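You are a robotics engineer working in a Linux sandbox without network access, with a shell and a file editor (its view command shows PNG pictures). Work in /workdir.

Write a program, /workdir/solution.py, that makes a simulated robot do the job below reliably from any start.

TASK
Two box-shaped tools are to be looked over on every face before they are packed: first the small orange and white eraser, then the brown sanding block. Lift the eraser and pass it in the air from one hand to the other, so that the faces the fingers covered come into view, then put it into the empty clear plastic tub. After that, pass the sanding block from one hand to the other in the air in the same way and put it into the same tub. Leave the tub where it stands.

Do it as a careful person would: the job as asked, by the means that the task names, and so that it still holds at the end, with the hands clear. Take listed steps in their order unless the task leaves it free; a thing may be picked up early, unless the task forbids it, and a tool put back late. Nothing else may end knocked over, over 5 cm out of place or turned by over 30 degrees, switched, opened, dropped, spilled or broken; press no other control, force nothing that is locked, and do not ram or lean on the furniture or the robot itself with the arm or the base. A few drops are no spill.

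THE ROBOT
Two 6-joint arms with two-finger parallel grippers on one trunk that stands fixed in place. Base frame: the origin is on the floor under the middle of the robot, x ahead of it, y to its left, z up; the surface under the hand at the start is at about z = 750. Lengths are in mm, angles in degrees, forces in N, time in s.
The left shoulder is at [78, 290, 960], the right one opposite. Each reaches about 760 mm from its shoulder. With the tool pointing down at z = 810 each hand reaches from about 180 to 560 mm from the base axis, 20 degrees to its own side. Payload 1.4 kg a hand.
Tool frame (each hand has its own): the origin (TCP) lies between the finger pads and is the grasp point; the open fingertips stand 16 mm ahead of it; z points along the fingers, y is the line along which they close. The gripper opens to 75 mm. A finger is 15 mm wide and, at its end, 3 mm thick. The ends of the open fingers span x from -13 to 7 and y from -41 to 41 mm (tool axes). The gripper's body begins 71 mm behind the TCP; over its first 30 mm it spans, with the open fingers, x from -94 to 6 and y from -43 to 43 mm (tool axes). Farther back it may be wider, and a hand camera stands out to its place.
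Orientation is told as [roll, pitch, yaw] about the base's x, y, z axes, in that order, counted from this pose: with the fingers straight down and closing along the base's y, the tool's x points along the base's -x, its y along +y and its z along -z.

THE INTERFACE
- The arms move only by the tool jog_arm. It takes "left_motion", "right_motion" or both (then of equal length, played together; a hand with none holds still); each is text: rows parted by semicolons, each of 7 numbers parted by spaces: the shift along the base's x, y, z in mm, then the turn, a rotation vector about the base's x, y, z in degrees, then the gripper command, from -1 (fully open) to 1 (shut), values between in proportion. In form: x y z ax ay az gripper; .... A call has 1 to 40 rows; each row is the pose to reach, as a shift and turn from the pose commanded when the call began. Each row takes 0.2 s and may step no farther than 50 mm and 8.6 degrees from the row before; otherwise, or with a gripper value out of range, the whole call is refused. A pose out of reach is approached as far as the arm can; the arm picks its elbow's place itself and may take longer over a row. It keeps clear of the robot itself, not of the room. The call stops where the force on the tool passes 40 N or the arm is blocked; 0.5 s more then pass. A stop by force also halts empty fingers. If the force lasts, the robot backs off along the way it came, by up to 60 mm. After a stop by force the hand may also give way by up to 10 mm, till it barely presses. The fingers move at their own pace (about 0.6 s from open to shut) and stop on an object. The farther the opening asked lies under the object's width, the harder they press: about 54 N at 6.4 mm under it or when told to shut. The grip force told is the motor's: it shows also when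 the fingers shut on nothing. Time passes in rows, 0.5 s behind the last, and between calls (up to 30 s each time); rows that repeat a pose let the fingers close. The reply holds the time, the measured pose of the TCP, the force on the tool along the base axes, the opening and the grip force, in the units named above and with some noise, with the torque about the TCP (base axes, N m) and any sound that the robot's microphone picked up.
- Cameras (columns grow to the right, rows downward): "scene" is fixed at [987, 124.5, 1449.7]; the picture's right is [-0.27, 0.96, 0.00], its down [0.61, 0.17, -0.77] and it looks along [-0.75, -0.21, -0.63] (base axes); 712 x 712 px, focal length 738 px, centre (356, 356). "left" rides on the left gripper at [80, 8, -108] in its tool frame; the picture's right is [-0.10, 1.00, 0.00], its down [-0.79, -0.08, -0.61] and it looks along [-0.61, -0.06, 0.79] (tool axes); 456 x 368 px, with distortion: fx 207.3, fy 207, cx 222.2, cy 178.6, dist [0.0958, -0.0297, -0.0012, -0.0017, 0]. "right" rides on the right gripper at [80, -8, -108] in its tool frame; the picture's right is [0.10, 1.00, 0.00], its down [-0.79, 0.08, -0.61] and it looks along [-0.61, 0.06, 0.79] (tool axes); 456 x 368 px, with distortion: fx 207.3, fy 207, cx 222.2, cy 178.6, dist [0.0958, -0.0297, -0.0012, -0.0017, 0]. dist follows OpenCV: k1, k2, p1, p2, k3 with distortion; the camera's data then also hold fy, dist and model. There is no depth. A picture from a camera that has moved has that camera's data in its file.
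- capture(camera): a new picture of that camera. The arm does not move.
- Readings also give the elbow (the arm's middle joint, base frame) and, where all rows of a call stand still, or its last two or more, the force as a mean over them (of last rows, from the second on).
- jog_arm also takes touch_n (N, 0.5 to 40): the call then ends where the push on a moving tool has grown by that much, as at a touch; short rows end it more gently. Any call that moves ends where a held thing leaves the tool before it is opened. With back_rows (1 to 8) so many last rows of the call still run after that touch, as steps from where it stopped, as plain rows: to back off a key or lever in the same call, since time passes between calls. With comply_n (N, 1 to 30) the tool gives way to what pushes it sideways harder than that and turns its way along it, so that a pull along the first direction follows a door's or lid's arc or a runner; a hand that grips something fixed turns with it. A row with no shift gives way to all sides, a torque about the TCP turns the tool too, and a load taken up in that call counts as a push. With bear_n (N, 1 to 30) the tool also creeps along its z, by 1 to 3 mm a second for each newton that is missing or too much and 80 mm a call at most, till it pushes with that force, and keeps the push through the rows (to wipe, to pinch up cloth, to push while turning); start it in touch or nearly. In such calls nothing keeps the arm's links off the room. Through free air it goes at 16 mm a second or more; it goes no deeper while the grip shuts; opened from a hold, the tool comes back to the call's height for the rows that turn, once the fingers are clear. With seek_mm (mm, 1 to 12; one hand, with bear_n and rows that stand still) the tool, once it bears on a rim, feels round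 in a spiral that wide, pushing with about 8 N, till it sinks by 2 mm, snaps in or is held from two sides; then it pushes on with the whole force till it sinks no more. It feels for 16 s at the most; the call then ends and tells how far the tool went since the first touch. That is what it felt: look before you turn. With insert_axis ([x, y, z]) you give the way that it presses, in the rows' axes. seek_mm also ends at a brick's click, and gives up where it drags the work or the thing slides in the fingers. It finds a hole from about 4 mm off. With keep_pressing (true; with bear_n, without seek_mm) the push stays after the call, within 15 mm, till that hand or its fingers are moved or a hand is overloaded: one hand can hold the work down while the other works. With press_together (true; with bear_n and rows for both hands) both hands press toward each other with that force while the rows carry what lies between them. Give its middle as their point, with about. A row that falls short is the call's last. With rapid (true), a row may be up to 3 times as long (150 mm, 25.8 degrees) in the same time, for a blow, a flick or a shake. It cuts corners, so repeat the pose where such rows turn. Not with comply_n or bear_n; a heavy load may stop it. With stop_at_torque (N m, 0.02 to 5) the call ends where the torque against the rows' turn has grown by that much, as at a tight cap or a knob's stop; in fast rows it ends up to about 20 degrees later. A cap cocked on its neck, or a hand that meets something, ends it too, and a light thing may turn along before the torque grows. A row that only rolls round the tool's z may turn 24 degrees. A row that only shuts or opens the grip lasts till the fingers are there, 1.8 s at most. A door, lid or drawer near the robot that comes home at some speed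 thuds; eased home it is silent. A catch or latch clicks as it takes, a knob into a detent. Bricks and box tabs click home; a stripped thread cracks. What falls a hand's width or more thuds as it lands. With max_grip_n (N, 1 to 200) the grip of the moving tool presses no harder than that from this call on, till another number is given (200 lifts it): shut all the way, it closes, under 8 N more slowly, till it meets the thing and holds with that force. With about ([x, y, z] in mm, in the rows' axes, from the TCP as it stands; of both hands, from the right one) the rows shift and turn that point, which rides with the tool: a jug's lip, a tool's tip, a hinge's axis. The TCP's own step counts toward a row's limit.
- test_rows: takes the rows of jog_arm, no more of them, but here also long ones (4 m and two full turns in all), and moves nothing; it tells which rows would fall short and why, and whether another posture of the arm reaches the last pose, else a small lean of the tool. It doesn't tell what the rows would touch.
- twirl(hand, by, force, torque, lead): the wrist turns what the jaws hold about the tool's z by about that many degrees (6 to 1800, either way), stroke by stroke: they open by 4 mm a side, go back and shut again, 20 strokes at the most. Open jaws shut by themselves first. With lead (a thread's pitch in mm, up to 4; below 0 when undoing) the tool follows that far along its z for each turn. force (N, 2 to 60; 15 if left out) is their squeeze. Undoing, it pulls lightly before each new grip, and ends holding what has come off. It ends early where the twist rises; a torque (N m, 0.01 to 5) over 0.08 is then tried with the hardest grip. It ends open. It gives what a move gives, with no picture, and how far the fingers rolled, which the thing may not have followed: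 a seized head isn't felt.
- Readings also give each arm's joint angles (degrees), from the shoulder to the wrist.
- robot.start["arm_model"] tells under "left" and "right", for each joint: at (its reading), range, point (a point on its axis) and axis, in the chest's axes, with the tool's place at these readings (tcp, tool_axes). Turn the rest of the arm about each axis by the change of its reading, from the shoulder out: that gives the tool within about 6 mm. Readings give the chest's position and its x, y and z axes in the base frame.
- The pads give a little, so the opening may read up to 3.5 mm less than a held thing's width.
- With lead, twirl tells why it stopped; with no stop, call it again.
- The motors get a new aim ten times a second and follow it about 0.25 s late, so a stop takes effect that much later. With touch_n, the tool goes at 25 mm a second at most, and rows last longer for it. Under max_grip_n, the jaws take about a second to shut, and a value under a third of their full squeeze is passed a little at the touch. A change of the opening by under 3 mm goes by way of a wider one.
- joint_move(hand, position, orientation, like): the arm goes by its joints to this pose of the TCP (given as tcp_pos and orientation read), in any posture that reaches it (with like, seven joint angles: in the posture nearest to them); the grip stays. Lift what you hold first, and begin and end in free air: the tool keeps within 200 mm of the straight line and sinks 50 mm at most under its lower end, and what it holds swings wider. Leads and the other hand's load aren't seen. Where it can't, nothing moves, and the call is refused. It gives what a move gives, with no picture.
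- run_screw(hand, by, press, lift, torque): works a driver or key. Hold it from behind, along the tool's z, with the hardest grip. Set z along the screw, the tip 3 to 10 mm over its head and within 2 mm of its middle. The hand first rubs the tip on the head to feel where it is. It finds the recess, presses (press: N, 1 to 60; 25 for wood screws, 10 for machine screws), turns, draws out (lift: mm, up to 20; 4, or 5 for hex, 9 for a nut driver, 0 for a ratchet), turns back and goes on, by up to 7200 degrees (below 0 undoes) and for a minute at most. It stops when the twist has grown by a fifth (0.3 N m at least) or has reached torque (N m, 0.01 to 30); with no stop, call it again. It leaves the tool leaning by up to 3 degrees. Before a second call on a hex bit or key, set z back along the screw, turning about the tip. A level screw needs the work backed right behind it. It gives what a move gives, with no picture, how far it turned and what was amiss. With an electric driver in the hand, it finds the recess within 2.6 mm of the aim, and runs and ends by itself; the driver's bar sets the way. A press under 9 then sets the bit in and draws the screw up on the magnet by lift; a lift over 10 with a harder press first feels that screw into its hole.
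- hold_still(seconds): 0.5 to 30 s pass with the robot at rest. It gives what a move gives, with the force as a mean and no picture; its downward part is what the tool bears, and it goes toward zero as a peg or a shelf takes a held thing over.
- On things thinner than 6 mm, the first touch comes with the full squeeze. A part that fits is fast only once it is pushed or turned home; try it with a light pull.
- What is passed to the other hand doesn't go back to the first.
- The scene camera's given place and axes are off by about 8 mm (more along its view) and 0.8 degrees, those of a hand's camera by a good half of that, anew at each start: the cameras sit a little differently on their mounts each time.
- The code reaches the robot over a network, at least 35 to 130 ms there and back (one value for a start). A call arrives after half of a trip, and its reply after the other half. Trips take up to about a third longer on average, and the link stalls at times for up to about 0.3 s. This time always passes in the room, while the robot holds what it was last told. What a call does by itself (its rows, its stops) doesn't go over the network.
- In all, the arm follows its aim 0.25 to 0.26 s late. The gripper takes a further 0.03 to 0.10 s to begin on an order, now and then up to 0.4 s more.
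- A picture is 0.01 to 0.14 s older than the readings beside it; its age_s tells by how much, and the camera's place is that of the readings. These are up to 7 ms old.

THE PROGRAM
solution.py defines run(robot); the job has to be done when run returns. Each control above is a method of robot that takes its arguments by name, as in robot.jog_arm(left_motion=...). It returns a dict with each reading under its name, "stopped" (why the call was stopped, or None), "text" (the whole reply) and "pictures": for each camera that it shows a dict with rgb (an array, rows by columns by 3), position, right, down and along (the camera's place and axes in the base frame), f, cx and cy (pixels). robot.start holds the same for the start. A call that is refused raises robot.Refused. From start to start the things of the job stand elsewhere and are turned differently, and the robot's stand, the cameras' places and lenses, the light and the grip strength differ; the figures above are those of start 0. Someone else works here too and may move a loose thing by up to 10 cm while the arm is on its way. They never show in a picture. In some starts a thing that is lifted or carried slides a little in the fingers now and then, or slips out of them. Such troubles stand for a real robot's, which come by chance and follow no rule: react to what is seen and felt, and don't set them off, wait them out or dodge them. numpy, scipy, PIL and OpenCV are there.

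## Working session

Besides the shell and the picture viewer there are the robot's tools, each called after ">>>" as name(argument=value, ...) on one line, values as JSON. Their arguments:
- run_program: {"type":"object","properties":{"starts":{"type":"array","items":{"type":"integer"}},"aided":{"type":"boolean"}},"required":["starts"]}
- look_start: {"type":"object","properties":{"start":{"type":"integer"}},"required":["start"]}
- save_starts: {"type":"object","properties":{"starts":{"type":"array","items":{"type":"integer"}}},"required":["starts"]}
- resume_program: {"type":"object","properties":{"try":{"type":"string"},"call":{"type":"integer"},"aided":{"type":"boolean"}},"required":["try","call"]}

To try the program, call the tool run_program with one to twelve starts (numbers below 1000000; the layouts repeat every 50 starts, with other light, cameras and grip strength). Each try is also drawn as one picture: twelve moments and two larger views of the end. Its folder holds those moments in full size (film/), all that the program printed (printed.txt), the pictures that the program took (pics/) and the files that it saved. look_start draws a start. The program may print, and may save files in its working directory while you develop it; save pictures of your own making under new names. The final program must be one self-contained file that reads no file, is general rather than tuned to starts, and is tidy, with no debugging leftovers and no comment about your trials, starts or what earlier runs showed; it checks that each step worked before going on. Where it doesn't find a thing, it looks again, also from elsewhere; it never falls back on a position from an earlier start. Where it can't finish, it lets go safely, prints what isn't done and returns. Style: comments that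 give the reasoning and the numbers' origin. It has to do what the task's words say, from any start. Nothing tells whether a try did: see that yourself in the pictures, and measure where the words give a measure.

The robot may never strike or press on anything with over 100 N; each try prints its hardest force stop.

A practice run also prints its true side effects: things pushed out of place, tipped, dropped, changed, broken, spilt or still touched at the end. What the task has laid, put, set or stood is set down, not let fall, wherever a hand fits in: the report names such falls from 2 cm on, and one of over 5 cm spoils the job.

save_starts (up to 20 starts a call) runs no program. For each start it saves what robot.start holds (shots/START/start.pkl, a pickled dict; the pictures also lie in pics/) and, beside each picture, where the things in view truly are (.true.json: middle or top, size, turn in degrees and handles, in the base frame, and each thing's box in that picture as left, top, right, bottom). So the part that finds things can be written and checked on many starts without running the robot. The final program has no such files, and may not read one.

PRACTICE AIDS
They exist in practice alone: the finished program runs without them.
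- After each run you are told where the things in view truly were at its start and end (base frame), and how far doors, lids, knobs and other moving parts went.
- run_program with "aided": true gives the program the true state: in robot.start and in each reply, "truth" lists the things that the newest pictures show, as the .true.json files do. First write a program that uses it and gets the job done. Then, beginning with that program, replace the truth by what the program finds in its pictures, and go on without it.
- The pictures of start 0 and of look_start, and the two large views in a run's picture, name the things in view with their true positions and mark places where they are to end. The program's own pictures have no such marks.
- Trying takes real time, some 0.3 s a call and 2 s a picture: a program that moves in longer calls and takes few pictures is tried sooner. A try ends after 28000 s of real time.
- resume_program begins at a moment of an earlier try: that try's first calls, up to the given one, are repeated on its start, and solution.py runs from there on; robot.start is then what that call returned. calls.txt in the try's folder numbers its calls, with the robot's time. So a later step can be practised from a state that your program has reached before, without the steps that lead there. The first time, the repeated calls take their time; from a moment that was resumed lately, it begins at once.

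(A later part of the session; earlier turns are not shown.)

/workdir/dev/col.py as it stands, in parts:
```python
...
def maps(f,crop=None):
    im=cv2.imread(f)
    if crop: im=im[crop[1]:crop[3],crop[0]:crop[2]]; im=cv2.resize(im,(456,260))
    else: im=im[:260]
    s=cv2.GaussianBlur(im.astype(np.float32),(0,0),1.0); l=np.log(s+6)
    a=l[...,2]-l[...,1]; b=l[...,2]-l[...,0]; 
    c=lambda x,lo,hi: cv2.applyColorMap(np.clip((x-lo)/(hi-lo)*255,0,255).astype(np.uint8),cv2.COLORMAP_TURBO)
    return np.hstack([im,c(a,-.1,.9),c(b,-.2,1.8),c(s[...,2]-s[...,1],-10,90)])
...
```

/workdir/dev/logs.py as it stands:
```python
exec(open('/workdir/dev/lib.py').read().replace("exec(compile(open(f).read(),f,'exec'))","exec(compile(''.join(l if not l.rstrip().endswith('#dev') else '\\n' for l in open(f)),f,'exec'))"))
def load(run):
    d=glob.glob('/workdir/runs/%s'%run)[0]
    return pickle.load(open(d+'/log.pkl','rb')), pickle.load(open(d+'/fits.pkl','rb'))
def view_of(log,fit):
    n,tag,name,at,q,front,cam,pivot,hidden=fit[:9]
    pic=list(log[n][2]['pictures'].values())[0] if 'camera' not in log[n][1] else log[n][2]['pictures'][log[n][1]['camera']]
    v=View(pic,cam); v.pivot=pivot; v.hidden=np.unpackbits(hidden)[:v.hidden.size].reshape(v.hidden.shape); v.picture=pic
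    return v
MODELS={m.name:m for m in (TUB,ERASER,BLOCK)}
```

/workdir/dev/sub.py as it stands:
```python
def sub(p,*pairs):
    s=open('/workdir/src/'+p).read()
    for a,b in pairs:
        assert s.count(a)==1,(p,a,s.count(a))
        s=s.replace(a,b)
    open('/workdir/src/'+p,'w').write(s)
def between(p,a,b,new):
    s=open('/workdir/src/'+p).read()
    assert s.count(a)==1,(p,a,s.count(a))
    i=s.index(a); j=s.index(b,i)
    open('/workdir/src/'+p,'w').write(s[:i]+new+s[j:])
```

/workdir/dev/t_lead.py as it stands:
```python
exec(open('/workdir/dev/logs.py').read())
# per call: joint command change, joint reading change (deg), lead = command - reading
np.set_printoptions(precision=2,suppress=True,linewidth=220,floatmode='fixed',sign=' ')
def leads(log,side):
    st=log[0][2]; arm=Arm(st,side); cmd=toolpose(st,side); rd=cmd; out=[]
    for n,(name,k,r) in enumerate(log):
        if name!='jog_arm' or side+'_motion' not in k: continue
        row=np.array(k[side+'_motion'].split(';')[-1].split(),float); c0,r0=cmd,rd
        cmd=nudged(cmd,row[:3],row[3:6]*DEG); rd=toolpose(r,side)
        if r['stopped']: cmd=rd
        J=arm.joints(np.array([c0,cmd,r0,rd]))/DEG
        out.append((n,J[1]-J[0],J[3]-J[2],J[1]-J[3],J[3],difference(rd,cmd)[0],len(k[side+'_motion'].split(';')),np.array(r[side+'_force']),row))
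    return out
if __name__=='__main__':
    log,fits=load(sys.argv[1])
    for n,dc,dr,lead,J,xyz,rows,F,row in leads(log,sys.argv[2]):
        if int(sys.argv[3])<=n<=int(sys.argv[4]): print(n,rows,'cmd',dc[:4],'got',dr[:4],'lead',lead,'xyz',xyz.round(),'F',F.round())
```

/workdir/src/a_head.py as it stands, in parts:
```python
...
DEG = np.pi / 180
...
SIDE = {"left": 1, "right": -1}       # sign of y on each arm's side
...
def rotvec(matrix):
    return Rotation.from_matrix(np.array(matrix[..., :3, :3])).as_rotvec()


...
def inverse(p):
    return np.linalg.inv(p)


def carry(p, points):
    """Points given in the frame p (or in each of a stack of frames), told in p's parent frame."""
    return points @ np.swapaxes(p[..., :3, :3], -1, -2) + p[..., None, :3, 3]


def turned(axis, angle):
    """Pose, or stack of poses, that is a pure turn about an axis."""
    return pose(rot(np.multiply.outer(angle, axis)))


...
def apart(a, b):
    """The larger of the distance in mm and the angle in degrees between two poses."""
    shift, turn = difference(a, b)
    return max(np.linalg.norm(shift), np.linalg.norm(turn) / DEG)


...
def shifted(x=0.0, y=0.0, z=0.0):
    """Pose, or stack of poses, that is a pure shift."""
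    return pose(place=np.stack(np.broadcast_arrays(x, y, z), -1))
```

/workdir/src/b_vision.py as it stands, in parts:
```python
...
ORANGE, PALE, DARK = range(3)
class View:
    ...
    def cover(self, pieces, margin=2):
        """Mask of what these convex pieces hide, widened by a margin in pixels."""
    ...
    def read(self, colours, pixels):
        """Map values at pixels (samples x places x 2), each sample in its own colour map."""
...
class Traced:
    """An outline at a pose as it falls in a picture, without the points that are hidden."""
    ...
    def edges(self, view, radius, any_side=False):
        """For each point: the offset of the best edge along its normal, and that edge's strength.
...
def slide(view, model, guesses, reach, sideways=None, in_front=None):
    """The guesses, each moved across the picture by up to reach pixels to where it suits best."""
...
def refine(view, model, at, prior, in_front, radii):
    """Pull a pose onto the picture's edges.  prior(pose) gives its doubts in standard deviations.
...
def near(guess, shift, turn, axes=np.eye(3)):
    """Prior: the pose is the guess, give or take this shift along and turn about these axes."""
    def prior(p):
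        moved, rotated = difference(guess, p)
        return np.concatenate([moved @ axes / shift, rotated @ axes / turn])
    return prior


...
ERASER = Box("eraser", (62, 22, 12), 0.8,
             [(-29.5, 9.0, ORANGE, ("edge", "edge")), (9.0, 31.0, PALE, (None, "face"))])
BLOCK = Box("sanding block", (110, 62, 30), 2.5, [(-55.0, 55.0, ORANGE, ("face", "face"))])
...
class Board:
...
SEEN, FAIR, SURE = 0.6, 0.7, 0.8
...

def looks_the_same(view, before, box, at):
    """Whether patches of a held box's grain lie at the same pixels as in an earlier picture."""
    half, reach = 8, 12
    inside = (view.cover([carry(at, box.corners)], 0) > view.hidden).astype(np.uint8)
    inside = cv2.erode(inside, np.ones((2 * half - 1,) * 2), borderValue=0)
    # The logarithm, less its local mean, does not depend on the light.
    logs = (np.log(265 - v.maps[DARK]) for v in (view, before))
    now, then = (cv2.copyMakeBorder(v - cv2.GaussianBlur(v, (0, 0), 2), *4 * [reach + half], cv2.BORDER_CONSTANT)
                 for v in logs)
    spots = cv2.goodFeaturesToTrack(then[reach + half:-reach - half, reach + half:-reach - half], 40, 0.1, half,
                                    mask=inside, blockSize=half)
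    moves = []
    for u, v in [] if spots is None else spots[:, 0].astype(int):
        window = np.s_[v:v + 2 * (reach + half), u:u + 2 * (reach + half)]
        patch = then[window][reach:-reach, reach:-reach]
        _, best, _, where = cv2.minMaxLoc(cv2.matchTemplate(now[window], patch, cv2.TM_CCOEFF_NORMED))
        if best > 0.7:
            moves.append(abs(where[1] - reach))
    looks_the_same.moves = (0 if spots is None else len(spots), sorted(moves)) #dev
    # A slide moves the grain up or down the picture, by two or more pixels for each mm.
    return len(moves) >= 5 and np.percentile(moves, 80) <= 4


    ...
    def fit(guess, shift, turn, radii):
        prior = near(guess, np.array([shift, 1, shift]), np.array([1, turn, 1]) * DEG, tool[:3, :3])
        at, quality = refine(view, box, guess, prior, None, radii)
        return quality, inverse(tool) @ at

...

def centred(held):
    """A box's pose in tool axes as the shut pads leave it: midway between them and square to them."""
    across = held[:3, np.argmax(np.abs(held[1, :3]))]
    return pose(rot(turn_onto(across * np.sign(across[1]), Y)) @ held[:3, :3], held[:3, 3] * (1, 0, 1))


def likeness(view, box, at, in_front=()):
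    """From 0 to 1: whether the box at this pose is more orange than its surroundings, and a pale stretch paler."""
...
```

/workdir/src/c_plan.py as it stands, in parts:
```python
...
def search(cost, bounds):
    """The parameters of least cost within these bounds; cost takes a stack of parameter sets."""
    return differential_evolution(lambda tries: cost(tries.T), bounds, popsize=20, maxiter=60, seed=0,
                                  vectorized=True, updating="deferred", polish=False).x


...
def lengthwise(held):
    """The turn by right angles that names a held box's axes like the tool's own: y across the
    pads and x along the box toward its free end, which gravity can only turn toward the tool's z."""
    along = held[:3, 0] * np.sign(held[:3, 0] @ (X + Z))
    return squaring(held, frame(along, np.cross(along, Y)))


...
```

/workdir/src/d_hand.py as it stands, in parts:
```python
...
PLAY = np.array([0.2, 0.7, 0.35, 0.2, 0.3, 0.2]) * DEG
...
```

```bash
cd /workdir/dev; cat > t_slack.py <<'E'
exec(open('/workdir/dev/t_lead.py').read().split("if __name__")[0])
import os
if not os.path.exists('leads.pkl') or len(sys.argv)>1:
    S=[]
    for run in sorted(glob.glob('/workdir/runs/01[346789]*')+glob.glob('/workdir/runs/0[2-9]*')):
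        try: log,fits=load(run.split('/')[-1])
        except Exception: continue
        for side in SIDE: S.append((run[-11:],side,[o for o in leads(log,side) if np.abs(o[8]).max()>0]))
    pickle.dump(S,open('leads.pkl','wb'))
S=pickle.load(open('leads.pkl','rb'))
def errors(j,P,rule):
    E=[]
    for run,side,L in S:
        s=0;st=0
        for n,dc,dr,lead,J,xyz,rows,F,row in L:
            a,m=dc[j],dr[j]; u=s+a; pred=np.sign(u)*max(abs(u)-P,0)
            if np.linalg.norm(row[:3])<30 and np.abs(dc).max()<8: E.append(m-pred)
            s=rule(s,a,m,P,lead[j])
    return np.array(E)
rules={
 'now':lambda s,a,m,P,l: np.sign(m)*P if abs(m)>.25*P else np.clip(s+a-m,-P,P),
 'pure':lambda s,a,m,P,l: np.clip(s+a-m,-P,P),
 'agree':lambda s,a,m,P,l: np.sign(m)*P if abs(m)>.25*P and a*m>0 else np.clip(s+a-m,-P,P),
 'big':lambda s,a,m,P,l: np.sign(m)*P if abs(m)>4 else np.clip(s+a-m,-P,P),
 'lead':lambda s,a,m,P,l: np.clip(l,-P,P),
 'mix':lambda s,a,m,P,l: .5*np.clip(s+a-m,-P,P)+.5*(np.sign(m)*P if abs(m)>.25*P and a*m>0 else np.clip(s+a-m,-P,P)),
 'mixlead':lambda s,a,m,P,l: .5*np.clip(l,-P,P)+.5*(np.sign(m)*P if abs(m)>.25*P and a*m>0 else np.clip(s+a-m,-P,P)),
 'wide':lambda s,a,m,P,l: np.clip(s+a-m,-1.4*P,1.4*P),
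}
for j in range(6):
    print('joint',j,'lead mean/std',np.mean([o[3][j] for r,s,L in S for o in L]).round(2),np.std([o[3][j] for r,s,L in S for o in L]).round(2))
    for name,rule in rules.items():
        res=[(np.sqrt(np.mean(np.minimum(e**2,4))),P,np.percentile(np.abs(e),95)) for P in np.arange(0,1.3,.1) for e in [errors(j,P,rule)]]
        e=errors(j,PLAY[j]/DEG,rule)
        print('   %-8s best rms %.3f at P %.1f (95%% %.2f)'%(name,*min(res)),'| at present P: %.3f'%np.sqrt(np.mean(np.minimum(e**2,4))),'| P=0: %.3f'%res[0][0],len(e))
E
python3 t_slack.py 1
```

```text
joint 0 lead mean/std 0.81 6.41
   now      best rms 0.120 at P 0.2 (95% 0.23) | at present P: 0.120 | P=0: 0.203 974
   pure     best rms 0.117 at P 0.2 (95% 0.23) | at present P: 0.117 | P=0: 0.203 974
   agree    best rms 0.119 at P 0.2 (95% 0.23) | at present P: 0.119 | P=0: 0.203 974
   big      best rms 0.115 at P 0.2 (95% 0.22) | at present P: 0.115 | P=0: 0.203 974
   lead     best rms 0.115 at P 0.2 (95% 0.23) | at present P: 0.115 | P=0: 0.203 974
   mix      best rms 0.110 at P 0.2 (95% 0.21) | at present P: 0.110 | P=0: 0.203 974
   mixlead  best rms 0.110 at P 0.2 (95% 0.22) | at present P: 0.110 | P=0: 0.203 974
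   wide     best rms 0.115 at P 0.2 (95% 0.22) | at present P: 0.115 | P=0: 0.203 974
joint 1 lead mean/std 2.08 12.34
   now      best rms 0.308 at P 0.7 (95% 0.64) | at present P: 0.308 | P=0: 0.827 974
   pure     best rms 0.326 at P 0.9 (95% 0.63) | at present P: 0.354 | P=0: 0.827 974
   agree    best rms 0.313 at P 0.7 (95% 0.64) | at present P: 0.313 | P=0: 0.827 974
   big      best rms 0.329 at P 0.8 (95% 0.66) | at present P: 0.344 | P=0: 0.827 974
   lead     best rms 0.335 at P 0.8 (95% 0.71) | at present P: 0.343 | P=0: 0.827 974
   mix      best rms 0.302 at P 0.8 (95% 0.59) | at present P: 0.317 | P=0: 0.827 974
   mixlead  best rms 0.304 at P 0.8 (95% 0.62) | at present P: 0.313 | P=0: 0.827 974
   wide     best rms 0.320 at P 0.8 (95% 0.61) | at present P: 0.323 | P=0: 0.827 974
joint 2 lead mean/std -3.18 18.86
   now      best rms 0.431 at P 0.3 (95% 0.97) | at present P: 0.441 | P=0: 0.542 974
   pure     best rms 0.414 at P 0.4 (95% 0.89) | at present P: 0.417 | P=0: 0.542 974
   agree    best rms 0.425 at P 0.3 (95% 0.97) | at present P: 0.433 | P=0: 0.542 974
   big      best rms 0.419 at P 0.4 (95% 0.89) | at present P: 0.418 | P=0: 0.542 974
   lead     best rms 0.415 at P 0.4 (95% 0.88) | at present P: 0.414 | P=0: 0.542 974
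   mix      best rms 0.410 at P 0.4 (95% 0.89) | at present P: 0.408 | P=0: 0.542 974
   mixlead  best rms 0.409 at P 0.3 (95% 0.86) | at present P: 0.407 | P=0: 0.542 974
   wide     best rms 0.399 at P 0.4 (95% 0.81) | at present P: 0.400 | P=0: 0.542 974
joint 3 lead mean/std 0.99 7.13
   now      best rms 0.454 at P 0.2 (95% 0.90) | at present P: 0.454 | P=0: 0.501 974
   pure     best rms 0.441 at P 0.3 (95% 0.85) | at present P: 0.451 | P=0: 0.501 974
   agree    best rms 0.456 at P 0.2 (95% 0.90) | at present P: 0.456 | P=0: 0.501 974
   big      best rms 0.451 at P 0.3 (95% 0.93) | at present P: 0.452 | P=0: 0.501 974
   lead     best rms 0.440 at P 0.3 (95% 0.93) | at present P: 0.443 | P=0: 0.501 974
   mix      best rms 0.443 at P 0.3 (95% 0.87) | at present P: 0.446 | P=0: 0.501 974
   mixlead  best rms 0.444 at P 0.2 (95% 0.87) | at present P: 0.444 | P=0: 0.501 974
   wide     best rms 0.429 at P 0.3 (95% 0.82) | at present P: 0.439 | P=0: 0.501 974
joint 4 lead mean/std 0.04 1.12
   now      best rms 0.228 at P 0.3 (95% 0.42) | at present P: 0.228 | P=0: 0.374 974
   pure     best rms 0.226 at P 0.4 (95% 0.42) | at present P: 0.231 | P=0: 0.374 974
   agree    best rms 0.223 at P 0.3 (95% 0.42) | at present P: 0.223 | P=0: 0.374 974
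   big      best rms 0.221 at P 0.4 (95% 0.41) | at present P: 0.222 | P=0: 0.374 974
   lead     best rms 0.218 at P 0.3 (95% 0.42) | at present P: 0.218 | P=0: 0.374 974
   mix      best rms 0.217 at P 0.3 (95% 0.41) | at present P: 0.217 | P=0: 0.374 974
   mixlead  best rms 0.213 at P 0.3 (95% 0.39) | at present P: 0.213 | P=0: 0.374 974
   wide     best rms 0.218 at P 0.4 (95% 0.38) | at present P: 0.220 | P=0: 0.374 974
joint 5 lead mean/std 0.83 6.6
   now      best rms 0.221 at P 0.2 (95% 0.46) | at present P: 0.221 | P=0: 0.315 974
   pure     best rms 0.227 at P 0.3 (95% 0.45) | at present P: 0.242 | P=0: 0.315 974
   agree    best rms 0.220 at P 0.2 (95% 0.45) | at present P: 0.220 | P=0: 0.315 974
   big      best rms 0.221 at P 0.3 (95% 0.44) | at present P: 0.232 | P=0: 0.315 974
   lead     best rms 0.223 at P 0.3 (95% 0.47) | at present P: 0.225 | P=0: 0.315 974
   mix      best rms 0.219 at P 0.3 (95% 0.43) | at present P: 0.223 | P=0: 0.315 974
   mixlead  best rms 0.217 at P 0.2 (95% 0.46) | at present P: 0.217 | P=0: 0.315 974
   wide     best rms 0.220 at P 0.3 (95% 0.42) | at present P: 0.228 | P=0: 0.315 974
```

```bash
cd /workdir/dev; grep -n '^\[\(7[4-9]\|8[0-9]\|9[0-9]\|10[0-8]\)\]' ../runs/017_start6/notes.txt | cut -c1-160; python3 t_lead.py 017_start6 left 75 108;  python3 t_lead.py 017_start7 left 88 101; grep -h 'travel off' ../runs/01[67]*/notes.txt | python3 -c "
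import sys,re,numpy as np
v=np.array([[float(x) for x in re.search(r'off \[(.*?)\]',l).group(1).split()]+[float(l.split()[-1])] for l in sys.stdin])
d=np.linalg.norm(v[:,:3],axis=1); print(len(d),np.percentile(d,[50,90,97,99,100]).round()); print(v[d>20])"
```

```text
86:[74] load left 0.94 [21.7  0.   3.2] [ 0.  19.9 -0. ] op 10.70
87:[74] placing 10.78 22.45 11.52 [ 38.9 -22.9] [-170.    16.6   -5.3   -7.7] 0.35 floor 4.00
88:[75] left travel off [ 2.7 -0.4 -6.4] [ 0. -0.  0.] margin 19.71
89:[76] load left 0.56 [21.7  0.   3.2] [ 0.  19.9 -0. ] op 10.70
90:[76] tub 0.94 [ -1.2 -23.2  20.8] [-4.7 -6.1 -0.9]
91:[76] placing 8.28 31.00 11.35 [ 40.  -22.7] [-170.3   11.9   -2.8   -8. ] 0.42 floor 4.00
92:[77] left travel off [-1.  -0.4  9.2] [-0. -0.  0.] margin 21.27
93:[78]     go 15.74 1.25
94:[79] load left 0.63 [ 20.2   0.  -19.2] [  -0. -115.    0.] op 10.70
95:[79] TROUBLE the eraser has shifted in the left hand
96:[82] load left 0.69 [ 16.8   0.  -27.4] [  -0.  -101.6    0. ] op 10.70
97:[82] placing 973.49 6.96 4.44 [-3.  11.7] [-32.3  -2.  -20.6  -6.3] 0.00 floor 4.00
98:[84] left travel off [ -6.7   3.5 -34.7] [0.1 0.1 0. ] margin 7.01
99:[85] load left 0.89 [23.1 -0.   9.9] [-0.  29.8 -0. ] op 10.70
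100:[85] TROUBLE the eraser has shifted in the left hand
101:[87] load left 1.00 [23.  -0.   9.9] [-0.  29.4 -0. ] op 10.70
102:[87] placing 4.81 27.44 11.69 [ 36.1 -24.5] [-170.7   -2.9    1.4   -7.5] 0.37 floor 4.00
103:[89] left travel off [ 6.  -2.  36.2] [ 0.  -0.  -0.1] margin 5.96
104:[90] load left 0.74 [23.  -0.   9.9] [-0.  29.4 -0. ] op 10.70
105:[90] tub 0.90 [-4.7 -2.8 21.6] [-4.3 -6.6 -4.5]
106:[90] placing 4.42 41.15 11.70 [ 39.1 -24. ] [-170.7    3.6    1.3   -7.1] 0.31 floor 4.00
107:[91] left travel off [-1.4 -1.5  3.8] [-0.  0. -0.] margin 36.78
108:[92]     go 20.96 2.44
109:[93]     go 2.44 2.68
110:[94]     go 2.68 3.07
111:[95] load left 0.66 [23.  -0.   9.9] [-0.  29.4 -0. ] op 10.70
112:[95] watch tub 0.90 [ 2.7 -2.7  4.9] [-0.4  0.1  0.4]
113:[95]   steer [ 3.1 -1.8  3. ] [-0.1  0.4  0.4]
114:[96]     go 4.64 2.53
115:[97]     go 2.53 4.19
116:[98]     go 4.19 0.51
117:[99] load left 0.69 [23.  -0.   9.9] [-0.  29.4 -0. ] op 10.70
118:[99] watch tub 0.93 [ 1.3 -0.2 -0.5] [-0.   0.2  0.1]
119:[99]   steer [1.2 0.6 0.1] [-0.1  0.   0.1]
120:[100]     go 62.04 2.63
121:[101]     go 2.63 2.56
122:[102]     go 2.56 1.85
123:[103] load left 0.43 [23.  -0.   9.9] [-0.  29.4 -0. ] op 10.70
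124:[103] watch tub 0.84 [-9.2  2.6 -1. ] [ 0.4 -0.7 -0.6]
125:[103]   steer [-3.1 -2.1  1.8] [ 0.3 -0.5 -0.5]
126:[104]     go 4.15 0.92
127:[105]     go 29.31 2.38
128:[108] after 1.00 0.95 [ 45.3 -22.5  16. ] [ 39.1 -24.   16.4] 1
75 28 cmd [ 50.71  30.97 -50.98  14.50] got [ 50.59  29.47 -49.94  14.20] lead [ 0.17  0.64 -0.71  0.12  0.43 -0.35] xyz [ 1.00 -1.00 -2.00] F [-9.00  9.00 -2.00]
77 4 cmd [  2.78  -6.09   9.87 -10.11] got [ 2.85 -4.58  8.96 -9.61] lead [ 0.11 -0.87  0.20 -0.39  0.04  0.15] xyz [ 0.00 -2.00  7.00] F [ 6.00 -6.00  1.00]
78 4 cmd [ 0.07  1.58  3.56 -4.88] got [ 0.08  0.25  3.31 -4.86] lead [ 0.10  0.47  0.46 -0.41 -0.38  0.36] xyz [-2.00 -1.00 -6.00] F [ 2.00  0.00  1.00]
81 1 cmd [-0.06 -0.32 -3.21  4.78] got [-0.04 -0.27 -1.67  3.73] lead [ 0.08  0.42 -1.09  0.63  0.11  0.08] xyz [ 1.00 -2.00  2.00] F [-3.00  5.00 -2.00]
83 40 cmd [-11.55  15.72  -9.12   6.24] got [-11.23  15.97 -10.60   7.55] lead [-0.24  0.17  0.39 -0.68 -0.90  1.14] xyz [ 2.00  1.00 -0.00] F [-7.00  2.00 -0.00]
84 22 cmd [ -1.89  13.42  -1.11 -10.42] got [ -2.23  10.49  -1.13 -12.54] lead [ 0.10  3.11  0.41  1.44  0.87 -0.32] xyz [ -6.00   2.00 -33.00] F [-6.00  2.00  9.00]
88 40 cmd [  3.54 -17.48  10.93  -1.52] got [  3.39 -13.22  11.18  -0.09] lead [ 0.24 -1.16  0.16  0.02  0.29 -0.33] xyz [-1.00 -2.00  8.00] F [ 8.00 -3.00 -2.00]
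89 20 cmd [  5.85 -11.15   5.30   0.19] got [  5.88 -12.03   5.46   0.33] lead [ 0.21 -0.27  0.00 -0.12  0.63 -0.24] xyz [ 1.00 -1.00  2.00] F [ 4.00 -4.00  1.00]
91 3 cmd [ 0.55 -9.10  4.43 -1.32] got [ 0.66 -8.54  4.10 -0.98] lead [ 0.10 -0.84  0.33 -0.45 -0.43 -0.18] xyz [-1.00 -2.00  6.00] F [ 4.00 -2.00 -0.00]
92 5 cmd [ 0.12  2.21  3.68 -5.03] got [ 0.13  0.56  3.89 -5.20] lead [ 0.09  0.81  0.13 -0.29 -0.35  0.32] xyz [-2.00 -1.00 -7.00] F [ 0.00  0.00  3.00]
93 1 cmd [-0.01  0.31 -1.03  0.65] got [ 0.04  0.50 -0.28  0.43] lead [ 0.04  0.61 -0.62 -0.07  0.15  0.34] xyz [ 2.00 -2.00 -2.00] F [-8.00  6.00 -2.00]
94 3 cmd [-0.05 -1.59 -0.04 -0.61] got [-0.06 -0.10 -0.43 -0.37] lead [ 0.05 -0.87 -0.22 -0.32 -0.40  0.36] xyz [ 1.00 -3.00 10.00] F [ 3.00 -3.00 -1.00]
96 2 cmd [-0.15  2.31 -2.17  1.82] got [-0.12  0.41 -1.63  1.23] lead [ 0.02  1.03 -0.76  0.28 -0.07  0.37] xyz [ 1.00 -1.00 -5.00] F [-2.00  1.00  0.00]
97 1 cmd [-0.04  0.55 -0.62  0.23] got [ 0.04  0.90 -0.47  0.24] lead [-0.05  0.69 -0.91  0.27  0.27  0.37] xyz [ 2.00 -1.00 -1.00] F [-2.00  2.00 -1.00]
98 3 cmd [-0.07 -1.75 -0.13 -0.03] got [-0.03 -0.11 -0.57  0.33] lead [-0.09 -0.95 -0.47 -0.09 -0.35  0.30] xyz [ 2.00 -2.00 12.00] F [ 1.00 -1.00 -2.00]
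100 10 cmd [  0.80   5.97   7.60 -12.00] got [  0.61   4.24   7.25 -12.11] lead [ 0.11  0.78 -0.12  0.02  0.01  0.22] xyz [-2.00 -0.00 -6.00] F [-2.00  2.00  1.00]
101 1 cmd [-0.60  0.72 -1.69  1.15] got [-0.34  1.10 -1.35  1.29] lead [-0.15  0.40 -0.46 -0.11 -0.41 -0.12] xyz [ 2.00 -1.00 -1.00] F [-4.00  4.00 -0.00]
102 2 cmd [ 0.53 -1.77  1.07 -0.95] got [ 0.31 -0.11  0.25 -0.77] lead [ 0.06 -1.26  0.36 -0.30 -0.05  0.32] xyz [ 1.00 -2.00 10.00] F [ 1.00 -0.00 -2.00]
104 1 cmd [ 0.54 -0.44  0.35 -0.04] got [ 0.43 -0.60  0.48  0.03] lead [ 0.18 -1.10  0.22 -0.38  0.21 -0.25] xyz [ 1.00 -2.00  9.00] F [-0.00  1.00 -2.00]
105 6 cmd [ 0.39  4.37  1.98 -5.05] got [ 0.30  2.63  2.35 -5.00] lead [ 0.27  0.64 -0.14 -0.42  0.40  0.08] xyz [-0.00 -2.00 -4.00] F [-1.00  2.00  2.00]
106 2 cmd [ 0.00  0.00  0.00  0.00] got [ 0.09  0.05 -0.12  0.21] lead [ 0.18  0.58 -0.03 -0.63  0.23  0.09] xyz [ 0.00 -1.00 -4.00] F [-5.00  3.00  1.00]
107 8 cmd [ -1.13  -9.32 -10.70  20.05] got [ -0.87  -7.64 -10.42  19.22] lead [-0.08 -1.09 -0.30  0.20 -0.28 -0.21] xyz [ 1.00 -1.00 11.00] F [-4.00  2.00 -2.00]
88 16 cmd [ 2.22 10.39  0.65 -9.89] got [ 2.16 10.36  0.25 -9.09] lead [ 0.37  0.11 -0.27  0.71 -0.93  1.48] xyz [-1.00 -3.00  3.00] F [-8.00 -2.00  3.00]
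90 16 cmd [-55.08   9.55 -10.06  45.84] got [-54.97  10.10 -10.17  45.91] lead [ 0.26 -0.45 -0.17  0.64 -0.34  1.36] xyz [ 3.00 -1.00  5.00] F [-2.00 -3.00  2.00]
91 23 cmd [ 15.11   5.96  21.00 -88.50] got [ 11.14  -0.76  18.51 -89.18] lead [ 4.24  6.28  2.32  1.32  9.22 -3.56] xyz [-11.00 -46.00 -79.00] F [-10.00   4.00  26.00]
92 2 cmd [ 0.00  0.00  0.00  0.00] got [ 0.14  0.18 -0.21 -1.98] lead [ 4.10  6.10  2.53  3.30  9.31 -3.98] xyz [-13.00 -45.00 -80.00] F [-7.00  4.00 25.00]
93 11 cmd [-11.39  -8.32  -0.78  52.58] got [-6.03 -4.24 -0.49 52.91] lead [-1.26  2.02  2.24  2.98  8.41  0.43] xyz [-25.00  -6.00 -39.00] F [ 8.00 -1.00 10.00]
95 2 cmd [ 0.00  0.00  0.00  0.00] got [-0.13 -0.19  0.15 -0.17] lead [-1.12  2.21  2.09  3.15  8.11  0.26] xyz [-24.00  -7.00 -39.00] F [ 7.00 -0.00  9.00]
96 40 cmd [ 11.23 -25.62   5.74   5.56] got [  9.67 -22.37   8.52   7.18] lead [ 0.44 -1.04 -0.70  1.53  0.51  0.66] xyz [ 1.00 -2.00  8.00] F [ 4.00  3.00 -2.00]
97 26 cmd [33.89 -3.12 -9.94 -3.83] got [33.94 -3.84 -9.60 -3.48] lead [ 0.40 -0.32 -1.04  1.17  0.70  1.05] xyz [ 1.00 -2.00  7.00] F [-7.00  1.00 -1.00]
99 10 cmd [-36.70 -22.48   0.30  33.26] got [-36.50 -22.23   0.38  33.19] lead [ 0.20 -0.57 -1.11  1.24  0.21  1.77] xyz [-0.00 -2.00  8.00] F [-2.00 -1.00 -2.00]
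101 10 cmd [ 29.93  33.91 -29.76 -15.21] got [ 29.91  32.46 -28.70 -15.38] lead [ 0.22  0.88 -2.17  1.41  0.00  1.12] xyz [ 2.00 -2.00  3.00] F [-5.00  0.00 -1.00]
409 [ 5. 13. 16. 18. 53.]
[[ -6.7    3.5  -34.7    7.01]
 [  6.    -2.    36.2    5.96]
 [ 25.7    5.1   46.1   12.57]]
```

```bash
cd /workdir/dev; cat > t1.py <<'E'
exec(open('/workdir/dev/logs.py').read())
np.set_printoptions(precision=0,suppress=True,linewidth=200)
for run in sorted(glob.glob('/workdir/runs/0*')):
    try: log,fits=load(run.split('/')[-1])
    except Exception: continue
    for f in fits:
        if f[1]=='load' and len(f)>9 and f[9] is not None:
            tool,before=f[9]; h=inverse(tool)@f[3]
            if apart(h,before)>5:
                a=[rotvec(x@lengthwise(x))[1]/DEG for x in (before,h)]
                t=[t for t in log[f[0]][2].get('truth',[]) if t['name']==f[2]]
                zz=carry(f[3],MODELS[f[2]].corners)[:,2]; z0=carry(tool@before,MODELS[f[2]].corners)[:,2]
                print(run[-11:],f[0],f[2][:6],log[f[0]][1]['camera'][0],'q %.2f'%f[4],before[:3,3],'%.0f'%a[0],'->',h[:3,3],'%.0f'%a[1],'| height span was %.0f now %.0f true %s'%(np.ptp(z0),np.ptp(zz),np.ptp(t[0]['foot_top_z']) if t and 'foot_top_z' in t[0] else None))
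S=pickle.load(open('leads.pkl','rb'))
for run,side,L in S:
    big=[(o[0],o[5].round().tolist()) for o in L if np.linalg.norm(o[5])>22]
    if big: print(run,side,len(big),big[:4])
E
python3 t1.py
```

```text
/013_start2 51 eraser l q 0.91 [19. -0.  5.] 14 -> [20.  0. -0.] -18 | height span was 26 now 54 true 29.0
/013_start2 55 eraser l q 1.00 [20.  0. -0.] -18 -> [15.  0. 13.] 11 | height span was 38 now 40 true 42.0
/013_start2 110 sandin r q 0.83 [34. -0.  1.] 16 -> [40.  0.  3.] 8 | height span was 65 now 78 true 83.0
/013_start2 128 sandin r q 0.93 [40.  0.  3.] 8 -> [53.  0.  1.] 9 | height span was 68 now 68 true 73.0
013_start28 68 eraser r q 1.00 [18.  0. 10.] 14 -> [24. -0.  8.] 17 | height span was 14 now 16 true 17.0
014_start23 149 eraser l q 0.86 [20. -0.  7.] 8 -> [12.  0. 10.] -18 | height span was 27 now 50 true 30.0
014_start23 154 eraser l q 0.88 [11. -0. 12.] -17 -> [19.  0. 15.] 20 | height span was 28 now 54 true 44.0
014_start25 268 sandin r q 0.87 [39.  0. -6.] 24 -> [32.  0. -3.] 18 | height span was 70 now 66 true 65.0
014_start28 81 eraser l q 0.95 [22. -0.  3.] 18 -> [21.  0.  8.] 15 | height span was 67 now 66 true 67.0
/014_start6 60 eraser l q 1.00 [22. -0.  2.] 18 -> [19.  0.  8.] 19 | height span was 33 now 32 true 29.0
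/014_start6 158 sandin l q 0.79 [30.  0.  4.] -2 -> [39.  0. 22.] -20 | height span was 129 now 128 true 130.0
016_start37 91 eraser l q 0.80 [14. -0.  6.] 7 -> [14.  0. 13.] -20 | height span was 30 now 53 true 29.0
016_start37 96 eraser l q 0.95 [14. -0. 13.] -20 -> [12.  0.  9.] 5 | height span was 32 now 40 true 39.0
017_start10 38 eraser l q 0.87 [14.  0.  7.] 7 -> [10. -0. 15.] -2 | height span was 43 now 49 true 45.0
017_start10 145 sandin r q 0.73 [39. -0. -7.] 25 -> [35.  0.  2.] 17 | height span was 77 now 91 true 90.0
017_start10 152 sandin r q 0.88 [35.  0.  2.] 17 -> [31.  0.  3.] 12 | height span was 67 now 76 true 71.0
/017_start6 50 eraser r q 1.00 [21. -0.  7.] 11 -> [19.  0. 12.] 9 | height span was 66 now 66 true 67.0
/017_start6 79 eraser l q 0.63 [22.  0.  3.] 20 -> [ 20.  -0. -19.] -115 | height span was 34 now 55 true 30.0
/017_start6 82 eraser l q 0.69 [ 20.   0. -19.] -115 -> [ 17.  -0. -27.] -102 | height span was 56 now 63 true 29.0
/017_start6 85 eraser l q 0.89 [ 17.   0. -27.] -102 -> [23.  0. 10.] 30 | height span was 42 now 66 true 66.0
/017_start7 48 eraser l q 0.70 [23. -0. 10.] 12 -> [ 20.   0. -24.] -101 | height span was 27 now 66 true 28.0
013_start28 right 13 [(22, [6.0, -1.0, -21.0]), (23, [5.0, -2.0, -40.0]), (25, [7.0, -6.0, -50.0]), (26, [11.0, -8.0, -57.0])]
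014_start25 right 57 [(70, [218.0, 278.0, 4.0]), (71, [243.0, 308.0, 2.0]), (72, [260.0, 330.0, 3.0]), (75, [258.0, 330.0, 7.0])]
016_start25 right 1 [(68, [-7.0, 7.0, -36.0])]
017_start10 right 1 [(168, [-1.0, 7.0, -27.0])]
/017_start6 left 1 [(84, [-6.0, 2.0, -33.0])]
/017_start7 left 4 [(91, [-11.0, -46.0, -79.0]), (92, [-13.0, -45.0, -80.0]), (93, [-25.0, -6.0, -39.0]), (95, [-24.0, -7.0, -39.0])]
```

```bash
cd /workdir; ls runs | tr '\n' ' '; echo; grep -H ' load ' runs/00*/notes.txt runs/01[012]*/notes.txt | python3 -c "
import sys,re
for l in sys.stdin:
    m=re.findall(r'\[([^\]]*)\]',l)
    try: a=float(m[2].split()[1])
    except Exception: continue
    if a<-14 or a>32: print(l.strip()[:130])
" | head -60
```

```text
003_start0 004_start0 004_start1 004_start7 005_start0 005_start1 005_start17 005_start25 005_start3 005_start37 005_start7 005_start9 006_start2 007_start2 007_start4 007_start5 008_start0 009_start0 010_start1 010_start2 010_start3 010_start4 010_start5 010_start6 010_start7 010_start8 011_start2 012_start2 013_start1 013_start2 013_start28 014_start23 014_start25 014_start28 014_start37 014_start4 014_start6 015_start25 015_start4 016_start23 016_start25 016_start28 016_start3 016_start37 016_start6 017_start10 017_start17 017_start25 017_start37 017_start6 017_start7 
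```

```bash
cd /workdir; grep -H ' load ' runs/00*/notes.txt runs/01[012]*/notes.txt 2>/dev/null | cut -c6-140 | awk 'NR%3==0' | head -50; grep -il 'slid\|shifted\|left the tool' runs/0*/printed.txt; grep -h 'left the tool' runs/0*/printed.txt | wc -l
```

```text
009_start0/notes.txt:[37] load left 0.92 [19.5  0.7  1.3] [ 0.3 16.5  0.3] was [18.5  0.1  4. ] op 10.80
009_start0/notes.txt:[46] load left 0.33 [33.8 -0.7  1.2] [-2.3 20.  -0.7] was [19.5  0.7  1.3] op 10.70
009_start0/notes.txt:[68] load left 0.96 [31.   0.2  6.6] [-0.1 -0.7  0.1] was [27.4  0.5  4.1] op 61.00
009_start0/notes.txt:[88] load right 0.91 [18.2  0.8 17.5] [-0.  -0.1  0.1] was [18.   0.3 15.9] op 29.10
009_start0/notes.txt:[96] load right 0.91 [17.8  0.9 17.7] [-0.2 -0.4  0.2] was [17.9  0.8 17.4] op 29.10
010_start2/notes.txt:[35] load left 0.93 [15.4  2.   0.9] [ 0.2 14.9  0.6] was [13.3 -0.2  3.6] op 10.80
010_start2/notes.txt:[45] load left 0.82 [13.1  0.1  5.7] [ 0.1 12.   0.5] was [13.3 -0.1  5.2] op 10.70
010_start3/notes.txt:[21] load right 1.00 [21.7  0.2  3.7] [ 0.6 23.6  0.9] was [22.1  1.4  3.8] op 20.90
010_start3/notes.txt:[41] load left 0.90 [18.9 -0.4 14.8] [-0.2  9.2  0.4] was [19.1 -1.  12. ] op 10.40
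010_start3/notes.txt:[50] load left 0.90 [18.3  0.  15.5] [0.1 8.7 0.1] was [17.7 -0.3 15.2] op 10.30
010_start3/notes.txt:[88] load right 0.89 [20.9  0.2  8.2] [-1.3 12.7  0.4] was [20.2  0.1  7.3] op 29.40
010_start3/notes.txt:[98] load right 0.88 [20.6  0.5  8.7] [-1.2 12.9  0.2] was [20.7  0.3  8.8] op 29.40
010_start4/notes.txt:[15] load right 1.00 [17.6 -0.4 10.3] [-0.3  5.8 -0.1] was [17.9 -0.1 10.6] op 21.20
010_start4/notes.txt:[37] load left 0.93 [16.9 -0.2  5. ] [-0.3  9.5 -1.4] was [21.8  1.7  5.8] op 10.80
010_start5/notes.txt:[37] load left 0.94 [22.1 -1.2  3.9] [-0.8 14.  -0.7] was [21.7  0.7  3.6] op 10.60
010_start5/notes.txt:[44] load left 0.94 [19.6 -0.3  7.1] [-0.6 12.5 -0.8] was [20.3 -0.   6.4] op 10.60
010_start5/notes.txt:[67] load left 0.89 [25.8 -0.   5.4] [-0.3 -0.3 -0.5] was [24.4 -1.6  3.6] op 61.40
010_start5/notes.txt:[88] load right 0.88 [15.   0.9  6.1] [-1.5  9.6  1. ] was [16.   0.6  8.2] op 29.30
010_start7/notes.txt:[16] load right 1.00 [20.9 -0.8  5.9] [-0.6 13.7 -0.5] was [21.2 -1.1  6.4] op 21.30
010_start8/notes.txt:[28] load right 0.88 [18.2  0.2 17.9] [-0.2 -1.5  0.3] was [19.2 -0.2 14.6] op 20.70
010_start8/notes.txt:[44] load left 0.61 [ 9.3  0.  16.6] [-0.   7.6  0.2] was [ 9.4 -0.9 16.1] op 10.60
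010_start8/notes.txt:[75] load left 0.86 [27.9  0.2  1.1] [-0.9 13.7 -0.1] was [27.4 -0.1  1.3] op 61.10
010_start8/notes.txt:[95] load right 0.79 [20.4  0.4  6.6] [-0.5  6.3  0.2] was [20.9  1.1  7.2] op 28.90
010_start8/notes.txt:[102] load right 0.91 [20.6  0.2  6.6] [-0.4  6.2  0.2] was [20.8  0.6  7.2] op 28.90
runs/013_start2/printed.txt
runs/013_start28/printed.txt
runs/014_start23/printed.txt
runs/014_start25/printed.txt
runs/014_start28/printed.txt
runs/014_start6/printed.txt
runs/016_start37/printed.txt
runs/017_start10/printed.txt
runs/017_start6/printed.txt
runs/017_start7/printed.txt
3
```

```bash
cd /workdir/dev; cat > ed.py <<'E'
exec(open('/workdir/dev/sub.py').read())
between('b_vision.py','def looks_the_same(','def centred(','''def sleeve_moves(view, before, at):
    """By how many pixels points on the ends of the held eraser's sleeve have moved since an earlier picture."""
    traced = Traced(view, ERASER, at)
    (now, plain, _), (then, was_plain, _) = (traced.edges(v, 8, any_side=True) for v in (view, before))
    ends = (traced.colour == ORANGE) & np.isin(traced.points[:, 0], ERASER.stretches[0][:2])
    return np.abs(now - then)[ends & (plain > 0.8) & (was_plain > 0.8)]


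def grain_moves(view, before, at):
    """By how many pixels patches of the held block's grain have moved up or down since an earlier picture."""
    half, reach = 8, 12
    inside = (view.cover([carry(at, BLOCK.corners)], 0) > view.hidden).astype(np.uint8)
    inside = cv2.erode(inside, np.ones((2 * half - 1,) * 2), borderValue=0)
    # The logarithm, less its local mean, does not depend on the light.
    logs = (np.log(265 - v.maps[DARK]) for v in (view, before))
    now, then = (cv2.copyMakeBorder(v - cv2.GaussianBlur(v, (0, 0), 2), *4 * [reach + half], cv2.BORDER_CONSTANT)
                 for v in logs)
    spots = cv2.goodFeaturesToTrack(then[reach + half:-reach - half, reach + half:-reach - half], 40, 0.1, half,
                                    mask=inside, blockSize=half)
    moves = []
    for u, v in [] if spots is None else spots[:, 0].astype(int):
        window = np.s_[v:v + 2 * (reach + half), u:u + 2 * (reach + half)]
        patch = then[window][reach:-reach, reach:-reach]
        _, best, _, where = cv2.minMaxLoc(cv2.matchTemplate(now[window], patch, cv2.TM_CCOEFF_NORMED))
        if best > 0.7:
            moves.append(abs(where[1] - reach))
    return moves


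def looks_the_same(view, before, box, at):
    """Whether a held box lies at the same pixels as in an earlier picture, whatever is behind it.

    A slide of 2 mm shows as about 2 pixels on the eraser and 4 on the block, which is nearer to the camera."""
    moves, most = (sleeve_moves(view, before, at), 2) if box is ERASER else (grain_moves(view, before, at), 4)
    looks_the_same.moves = np.round(sorted(moves), 1) #dev
    return len(moves) >= 5 and np.percentile(moves, 80) <= most


def refit_held(view, tool, box, held):
    """Where a box sits between the pads, which leave it free only to slide and turn in their plane.

    Returns (quality, pose in tool axes); the pose stays as it was if none suits the picture."""
    guess = tool @ held
    prior = near(guess, np.array([6, 1, 6]), np.array([1, 8, 1]) * DEG, tool[:3, :3])
    # Its weight draws it out of the fingers and turns it about the patch that the pads press.
    tries = [tool @ shifted(z=8 + deeper) @ turned(Y, angle * DEG) @ shifted(z=-8) @ held
             for angle in range(-35, 8, 7) for deeper in (0, 6, 12)]
    starts = [guess] + [tool @ centred(inverse(tool) @ at) for _, at in slide(view, box, tries, 16, 4)[:6]]
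    fits = [refine(view, box, at, prior, None, (8, 6, 4, 3, 2, 2, 1.5)) for at in starts]
    # A small slide is far likelier than a large one, which may be a look-alike.
    quality, at = max(((quality * likeness(view, box, at), at) for at, quality in fits),
                      key=lambda fit: fit[0] - (apart(fit[1], guess) / 50) ** 2)
    return quality, centred(inverse(tool) @ at) if quality > SEEN else held


''')
E
python3 ed.py; cat > t_load.py <<'E'
exec(open('/workdir/dev/lib.py').read()); exec(open('/workdir/dev/logs.py').read().split('\n',1)[1])
np.set_printoptions(precision=0,suppress=True,linewidth=220)
verbose=os.environ.get('V') if (os:=__import__('os')) else 0
cnt={}
for run in sorted(sum((glob.glob('/workdir/runs/'+a) for a in sys.argv[1:]),[])):
    try: log,fits=load(run.split('/')[-1])
    except Exception: continue
    st={}
    for f in fits:
        if f[1] not in('load','same') or len(f)<10 or f[9] is None: continue
        n=f[0]; side=log[n][1]['camera']; box=MODELS[f[2]]; tool,before=f[9]; v=view_of(log,f); v.aloft=True
        fresh=log[n-1][0]=='jog_arm' and not np.any(np.array([r.split()[:6] for r in log[n-1][1].get(side+'_motion','1 1 1 1 1 1').split(';')],float)) and f[1]=='same'
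        if fresh or side not in st: st[side]=[v,before]; continue
        last,held=st[side]
        same=looks_the_same(v,last,box,tool@held); cnt[(box.name,same)]=cnt.get((box.name,same),0)+1
        q=1;h=held
        if not same: q,h=refit_held(v,tool,box,held); st[side]=[v,h]
        t=[t for t in log[n][2].get('truth',[]) if t['name']==f[2]]; true=np.ptp(t[0]['foot_top_z']) if t and 'foot_top_z' in t[0] else np.nan
        sp=[np.ptp(carry(tool@x,box.corners)[:,2]) for x in (held,h)]
        a=[rotvec(x@lengthwise(x))[1]/DEG for x in (held,h)]
        if apart(h,held)>4 or q<SEEN or abs(sp[1]-true)>(7 if box is ERASER else 12) or verbose:
            print(run[-11:],n,f[2][:6],side[0],'same' if same else 'q %.2f'%q,held[:3,3],'%.0f'%a[0],'->',h[:3,3],'%.0f'%a[1],'| span %.0f -> %.0f true %.0f'%(*sp,true),'moves',len(looks_the_same.moves),looks_the_same.moves[[0,len(looks_the_same.moves)//2,-1]].tolist() if len(looks_the_same.moves) else '',flush=True)
print(cnt)
E
python3 t_load.py '01[3467]*'
```

```text
/013_start1 57 sandin l q 0.00 [17.  0.  7.] 9 -> [17.  0.  7.] 9 | span 77 -> 77 true 33 moves 0 
/013_start1 59 sandin l same [17.  0.  7.] 9 -> [17.  0.  7.] 9 | span 114 -> 114 true 127 moves 38 [0, 0, 4]
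/013_start1 73 sandin r q 0.36 [19. -0. 11.] 5 -> [19. -0. 11.] 5 | span 111 -> 111 true 128 moves 1 [8, 8, 8]
/013_start1 75 sandin r same [19. -0. 11.] 5 -> [19. -0. 11.] 5 | span 49 -> 49 true 66 moves 29 [0, 0, 0]
/013_start1 77 sandin r same [19. -0. 11.] 5 -> [19. -0. 11.] 5 | span 52 -> 52 true 68 moves 29 [0, 0, 0]
/013_start1 79 sandin r same [19. -0. 11.] 5 -> [19. -0. 11.] 5 | span 52 -> 52 true 67 moves 30 [0, 0, 1]
/013_start2 84 sandin l q 0.01 [19. -0.  5.] 14 -> [19. -0.  5.] 14 | span 64 -> 64 true 31 moves 0 
/013_start2 86 sandin l same [19. -0.  5.] 14 -> [19. -0.  5.] 14 | span 116 -> 116 true 129 moves 36 [0, 0, 0]
/013_start2 104 sandin r q 0.49 [21. -0. 11.] 5 -> [21. -0. 11.] 5 | span 109 -> 109 true 128 moves 2 [6, 11, 11]
/013_start2 106 sandin r same [21. -0. 11.] 5 -> [21. -0. 11.] 5 | span 52 -> 52 true 75 moves 30 [0, 0, 12]
/013_start2 110 sandin r q 0.11 [21. -0. 11.] 5 -> [21. -0. 11.] 5 | span 53 -> 53 true 83 moves 24 [6, 11, 12]
/013_start2 113 sandin r same [21. -0. 11.] 5 -> [21. -0. 11.] 5 | span 49 -> 49 true 79 moves 31 [0, 0, 12]
/013_start2 115 sandin r same [21. -0. 11.] 5 -> [21. -0. 11.] 5 | span 53 -> 53 true 80 moves 27 [0, 0, 11]
/013_start2 120 sandin r same [21. -0. 11.] 5 -> [21. -0. 11.] 5 | span 49 -> 49 true 77 moves 28 [0, 0, 12]
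/013_start2 124 sandin r same [21. -0. 11.] 5 -> [21. -0. 11.] 5 | span 46 -> 46 true 74 moves 29 [0, 0, 7]
/013_start2 128 sandin r same [21. -0. 11.] 5 -> [21. -0. 11.] 5 | span 46 -> 46 true 73 moves 27 [0, 0, 12]
/013_start2 131 sandin r same [21. -0. 11.] 5 -> [21. -0. 11.] 5 | span 49 -> 49 true 76 moves 27 [0, 0, 12]
/013_start2 133 sandin r same [21. -0. 11.] 5 -> [21. -0. 11.] 5 | span 54 -> 54 true 82 moves 27 [0, 0, 10]
/013_start2 136 sandin r same [21. -0. 11.] 5 -> [21. -0. 11.] 5 | span 51 -> 51 true 79 moves 27 [0, 0, 12]
/013_start2 138 sandin r same [21. -0. 11.] 5 -> [21. -0. 11.] 5 | span 49 -> 49 true 76 moves 28 [0, 0, 6]
013_start28 102 eraser l q 0.00 [17. -0.  7.] 7 -> [17. -0.  7.] 7 | span 25 -> 25 true 29 moves 12 [0.1, 0.2, 4.2]
013_start28 105 eraser l q 0.00 [17. -0.  7.] 7 -> [17. -0.  7.] 7 | span 24 -> 24 true 29 moves 12 [0.0, 0.1, 4.2]
013_start28 125 sandin l q 0.00 [17. -0.  7.] 7 -> [17. -0.  7.] 7 | span 68 -> 68 true 34 moves 0 
013_start28 127 sandin l same [17. -0.  7.] 7 -> [17. -0.  7.] 7 | span 111 -> 111 true 127 moves 36 [0, 0, 0]
013_start28 141 sandin r q 0.42 [18.  0. 10.] 14 -> [18.  0. 10.] 14 | span 114 -> 114 true 127 moves 2 [1, 12, 12]
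013_start28 143 sandin r same [18.  0. 10.] 14 -> [18.  0. 10.] 14 | span 33 -> 33 true 70 moves 23 [0, 0, 1]
013_start28 146 sandin r same [18.  0. 10.] 14 -> [18.  0. 10.] 14 | span 33 -> 33 true 70 moves 19 [0, 0, 1]
013_start28 150 sandin r same [18.  0. 10.] 14 -> [18.  0. 10.] 14 | span 34 -> 34 true 72 moves 20 [0, 0, 1]
013_start28 153 sandin r same [18.  0. 10.] 14 -> [18.  0. 10.] 14 | span 34 -> 34 true 72 moves 19 [0, 0, 0]
/014_start6 58 eraser l q 0.00 [22. -0.  2.] 18 -> [22. -0.  2.] 18 | span 59 -> 59 true 62 moves 10 [0.1, 0.5, 2.5]
/014_start6 147 sandin l q 0.46 [28.  0.  4.] -2 -> [28.  0.  4.] -2 | span 68 -> 68 true 69 moves 40 [4, 8, 9]
/014_start6 156 sandin l q 0.49 [28.  0.  4.] -2 -> [28.  0.  4.] -2 | span 68 -> 68 true 79 moves 40 [3, 7, 8]
/014_start6 158 sandin l q 0.83 [28.  0.  4.] -2 -> [39.  0. 22.] -20 | span 128 -> 128 true 130 moves 0 
016_start23 107 sandin l q 0.97 [26.  0.  5.] 0 -> [29.  0.  8.] -3 | span 130 -> 130 true 129 moves 21 [5, 10, 12]
016_start23 133 sandin r q 0.88 [20.  0.  6.] 13 -> [20.  0.  8.] 8 | span 64 -> 71 true 74 moves 8 [4, 10, 12]
017_start10 38 eraser l q 0.00 [14. -0.  7.] 7 -> [14. -0.  7.] 7 | span 43 -> 43 true 45 moves 15 [0.2, 3.2, 6.4]
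017_start10 47 eraser l same [14. -0.  7.] 7 -> [14. -0.  7.] 7 | span 37 -> 37 true 29 moves 17 [0.0, 0.1, 0.6]
017_start10 51 eraser l same [14. -0.  7.] 7 -> [14. -0.  7.] 7 | span 39 -> 39 true 31 moves 17 [0.0, 0.1, 0.7]
017_start10 54 eraser l same [14. -0.  7.] 7 -> [14. -0.  7.] 7 | span 39 -> 39 true 31 moves 17 [0.0, 0.1, 0.6]
017_start10 145 sandin r q 0.62 [38.  0. -8.] 25 -> [37.  0.  1.] 17 | span 78 -> 91 true 90 moves 0 
017_start10 152 sandin r q 0.89 [37.  0.  1.] 17 -> [31.  0.  3.] 12 | span 67 -> 76 true 71 moves 22 [1, 8, 10]
017_start10 171 sandin r q 0.00 [31.  0.  3.] 12 -> [31.  0.  3.] 12 | span 84 -> 84 true 89 moves 0 
017_start25 42 eraser l q 0.00 [23.  0.  3.] 14 -> [23.  0.  3.] 14 | span 66 -> 66 true 65 moves 35 [0.1, 1.8, 3.2]
017_start25 49 eraser l same [23.  0.  3.] 14 -> [23.  0.  3.] 14 | span 42 -> 42 true 35 moves 35 [0.1, 0.4, 2.2]
017_start25 53 eraser l same [23.  0.  3.] 14 -> [23.  0.  3.] 14 | span 42 -> 42 true 34 moves 35 [0.0, 0.6, 1.4]
017_start37 147 sandin r q 0.95 [28.  0.  5.] 14 -> [30.  0.  4.] 18 | span 127 -> 127 true 126 moves 27 [1, 5, 8]
/017_start6 76 eraser l q 0.39 [23.  0.  3.] 19 -> [23.  0.  3.] 19 | span 30 -> 30 true 26 moves 8 [3.3, 3.5, 3.6]
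/017_start7 178 sandin r q 0.81 [32.  0. -6.] 25 -> [36.  0. -9.] 28 | span 129 -> 129 true 129 moves 35 [1, 7, 10]
{('eraser', np.True_): 205, ('sanding block', False): 21, ('sanding block', np.True_): 131, ('eraser', np.False_): 8}
```

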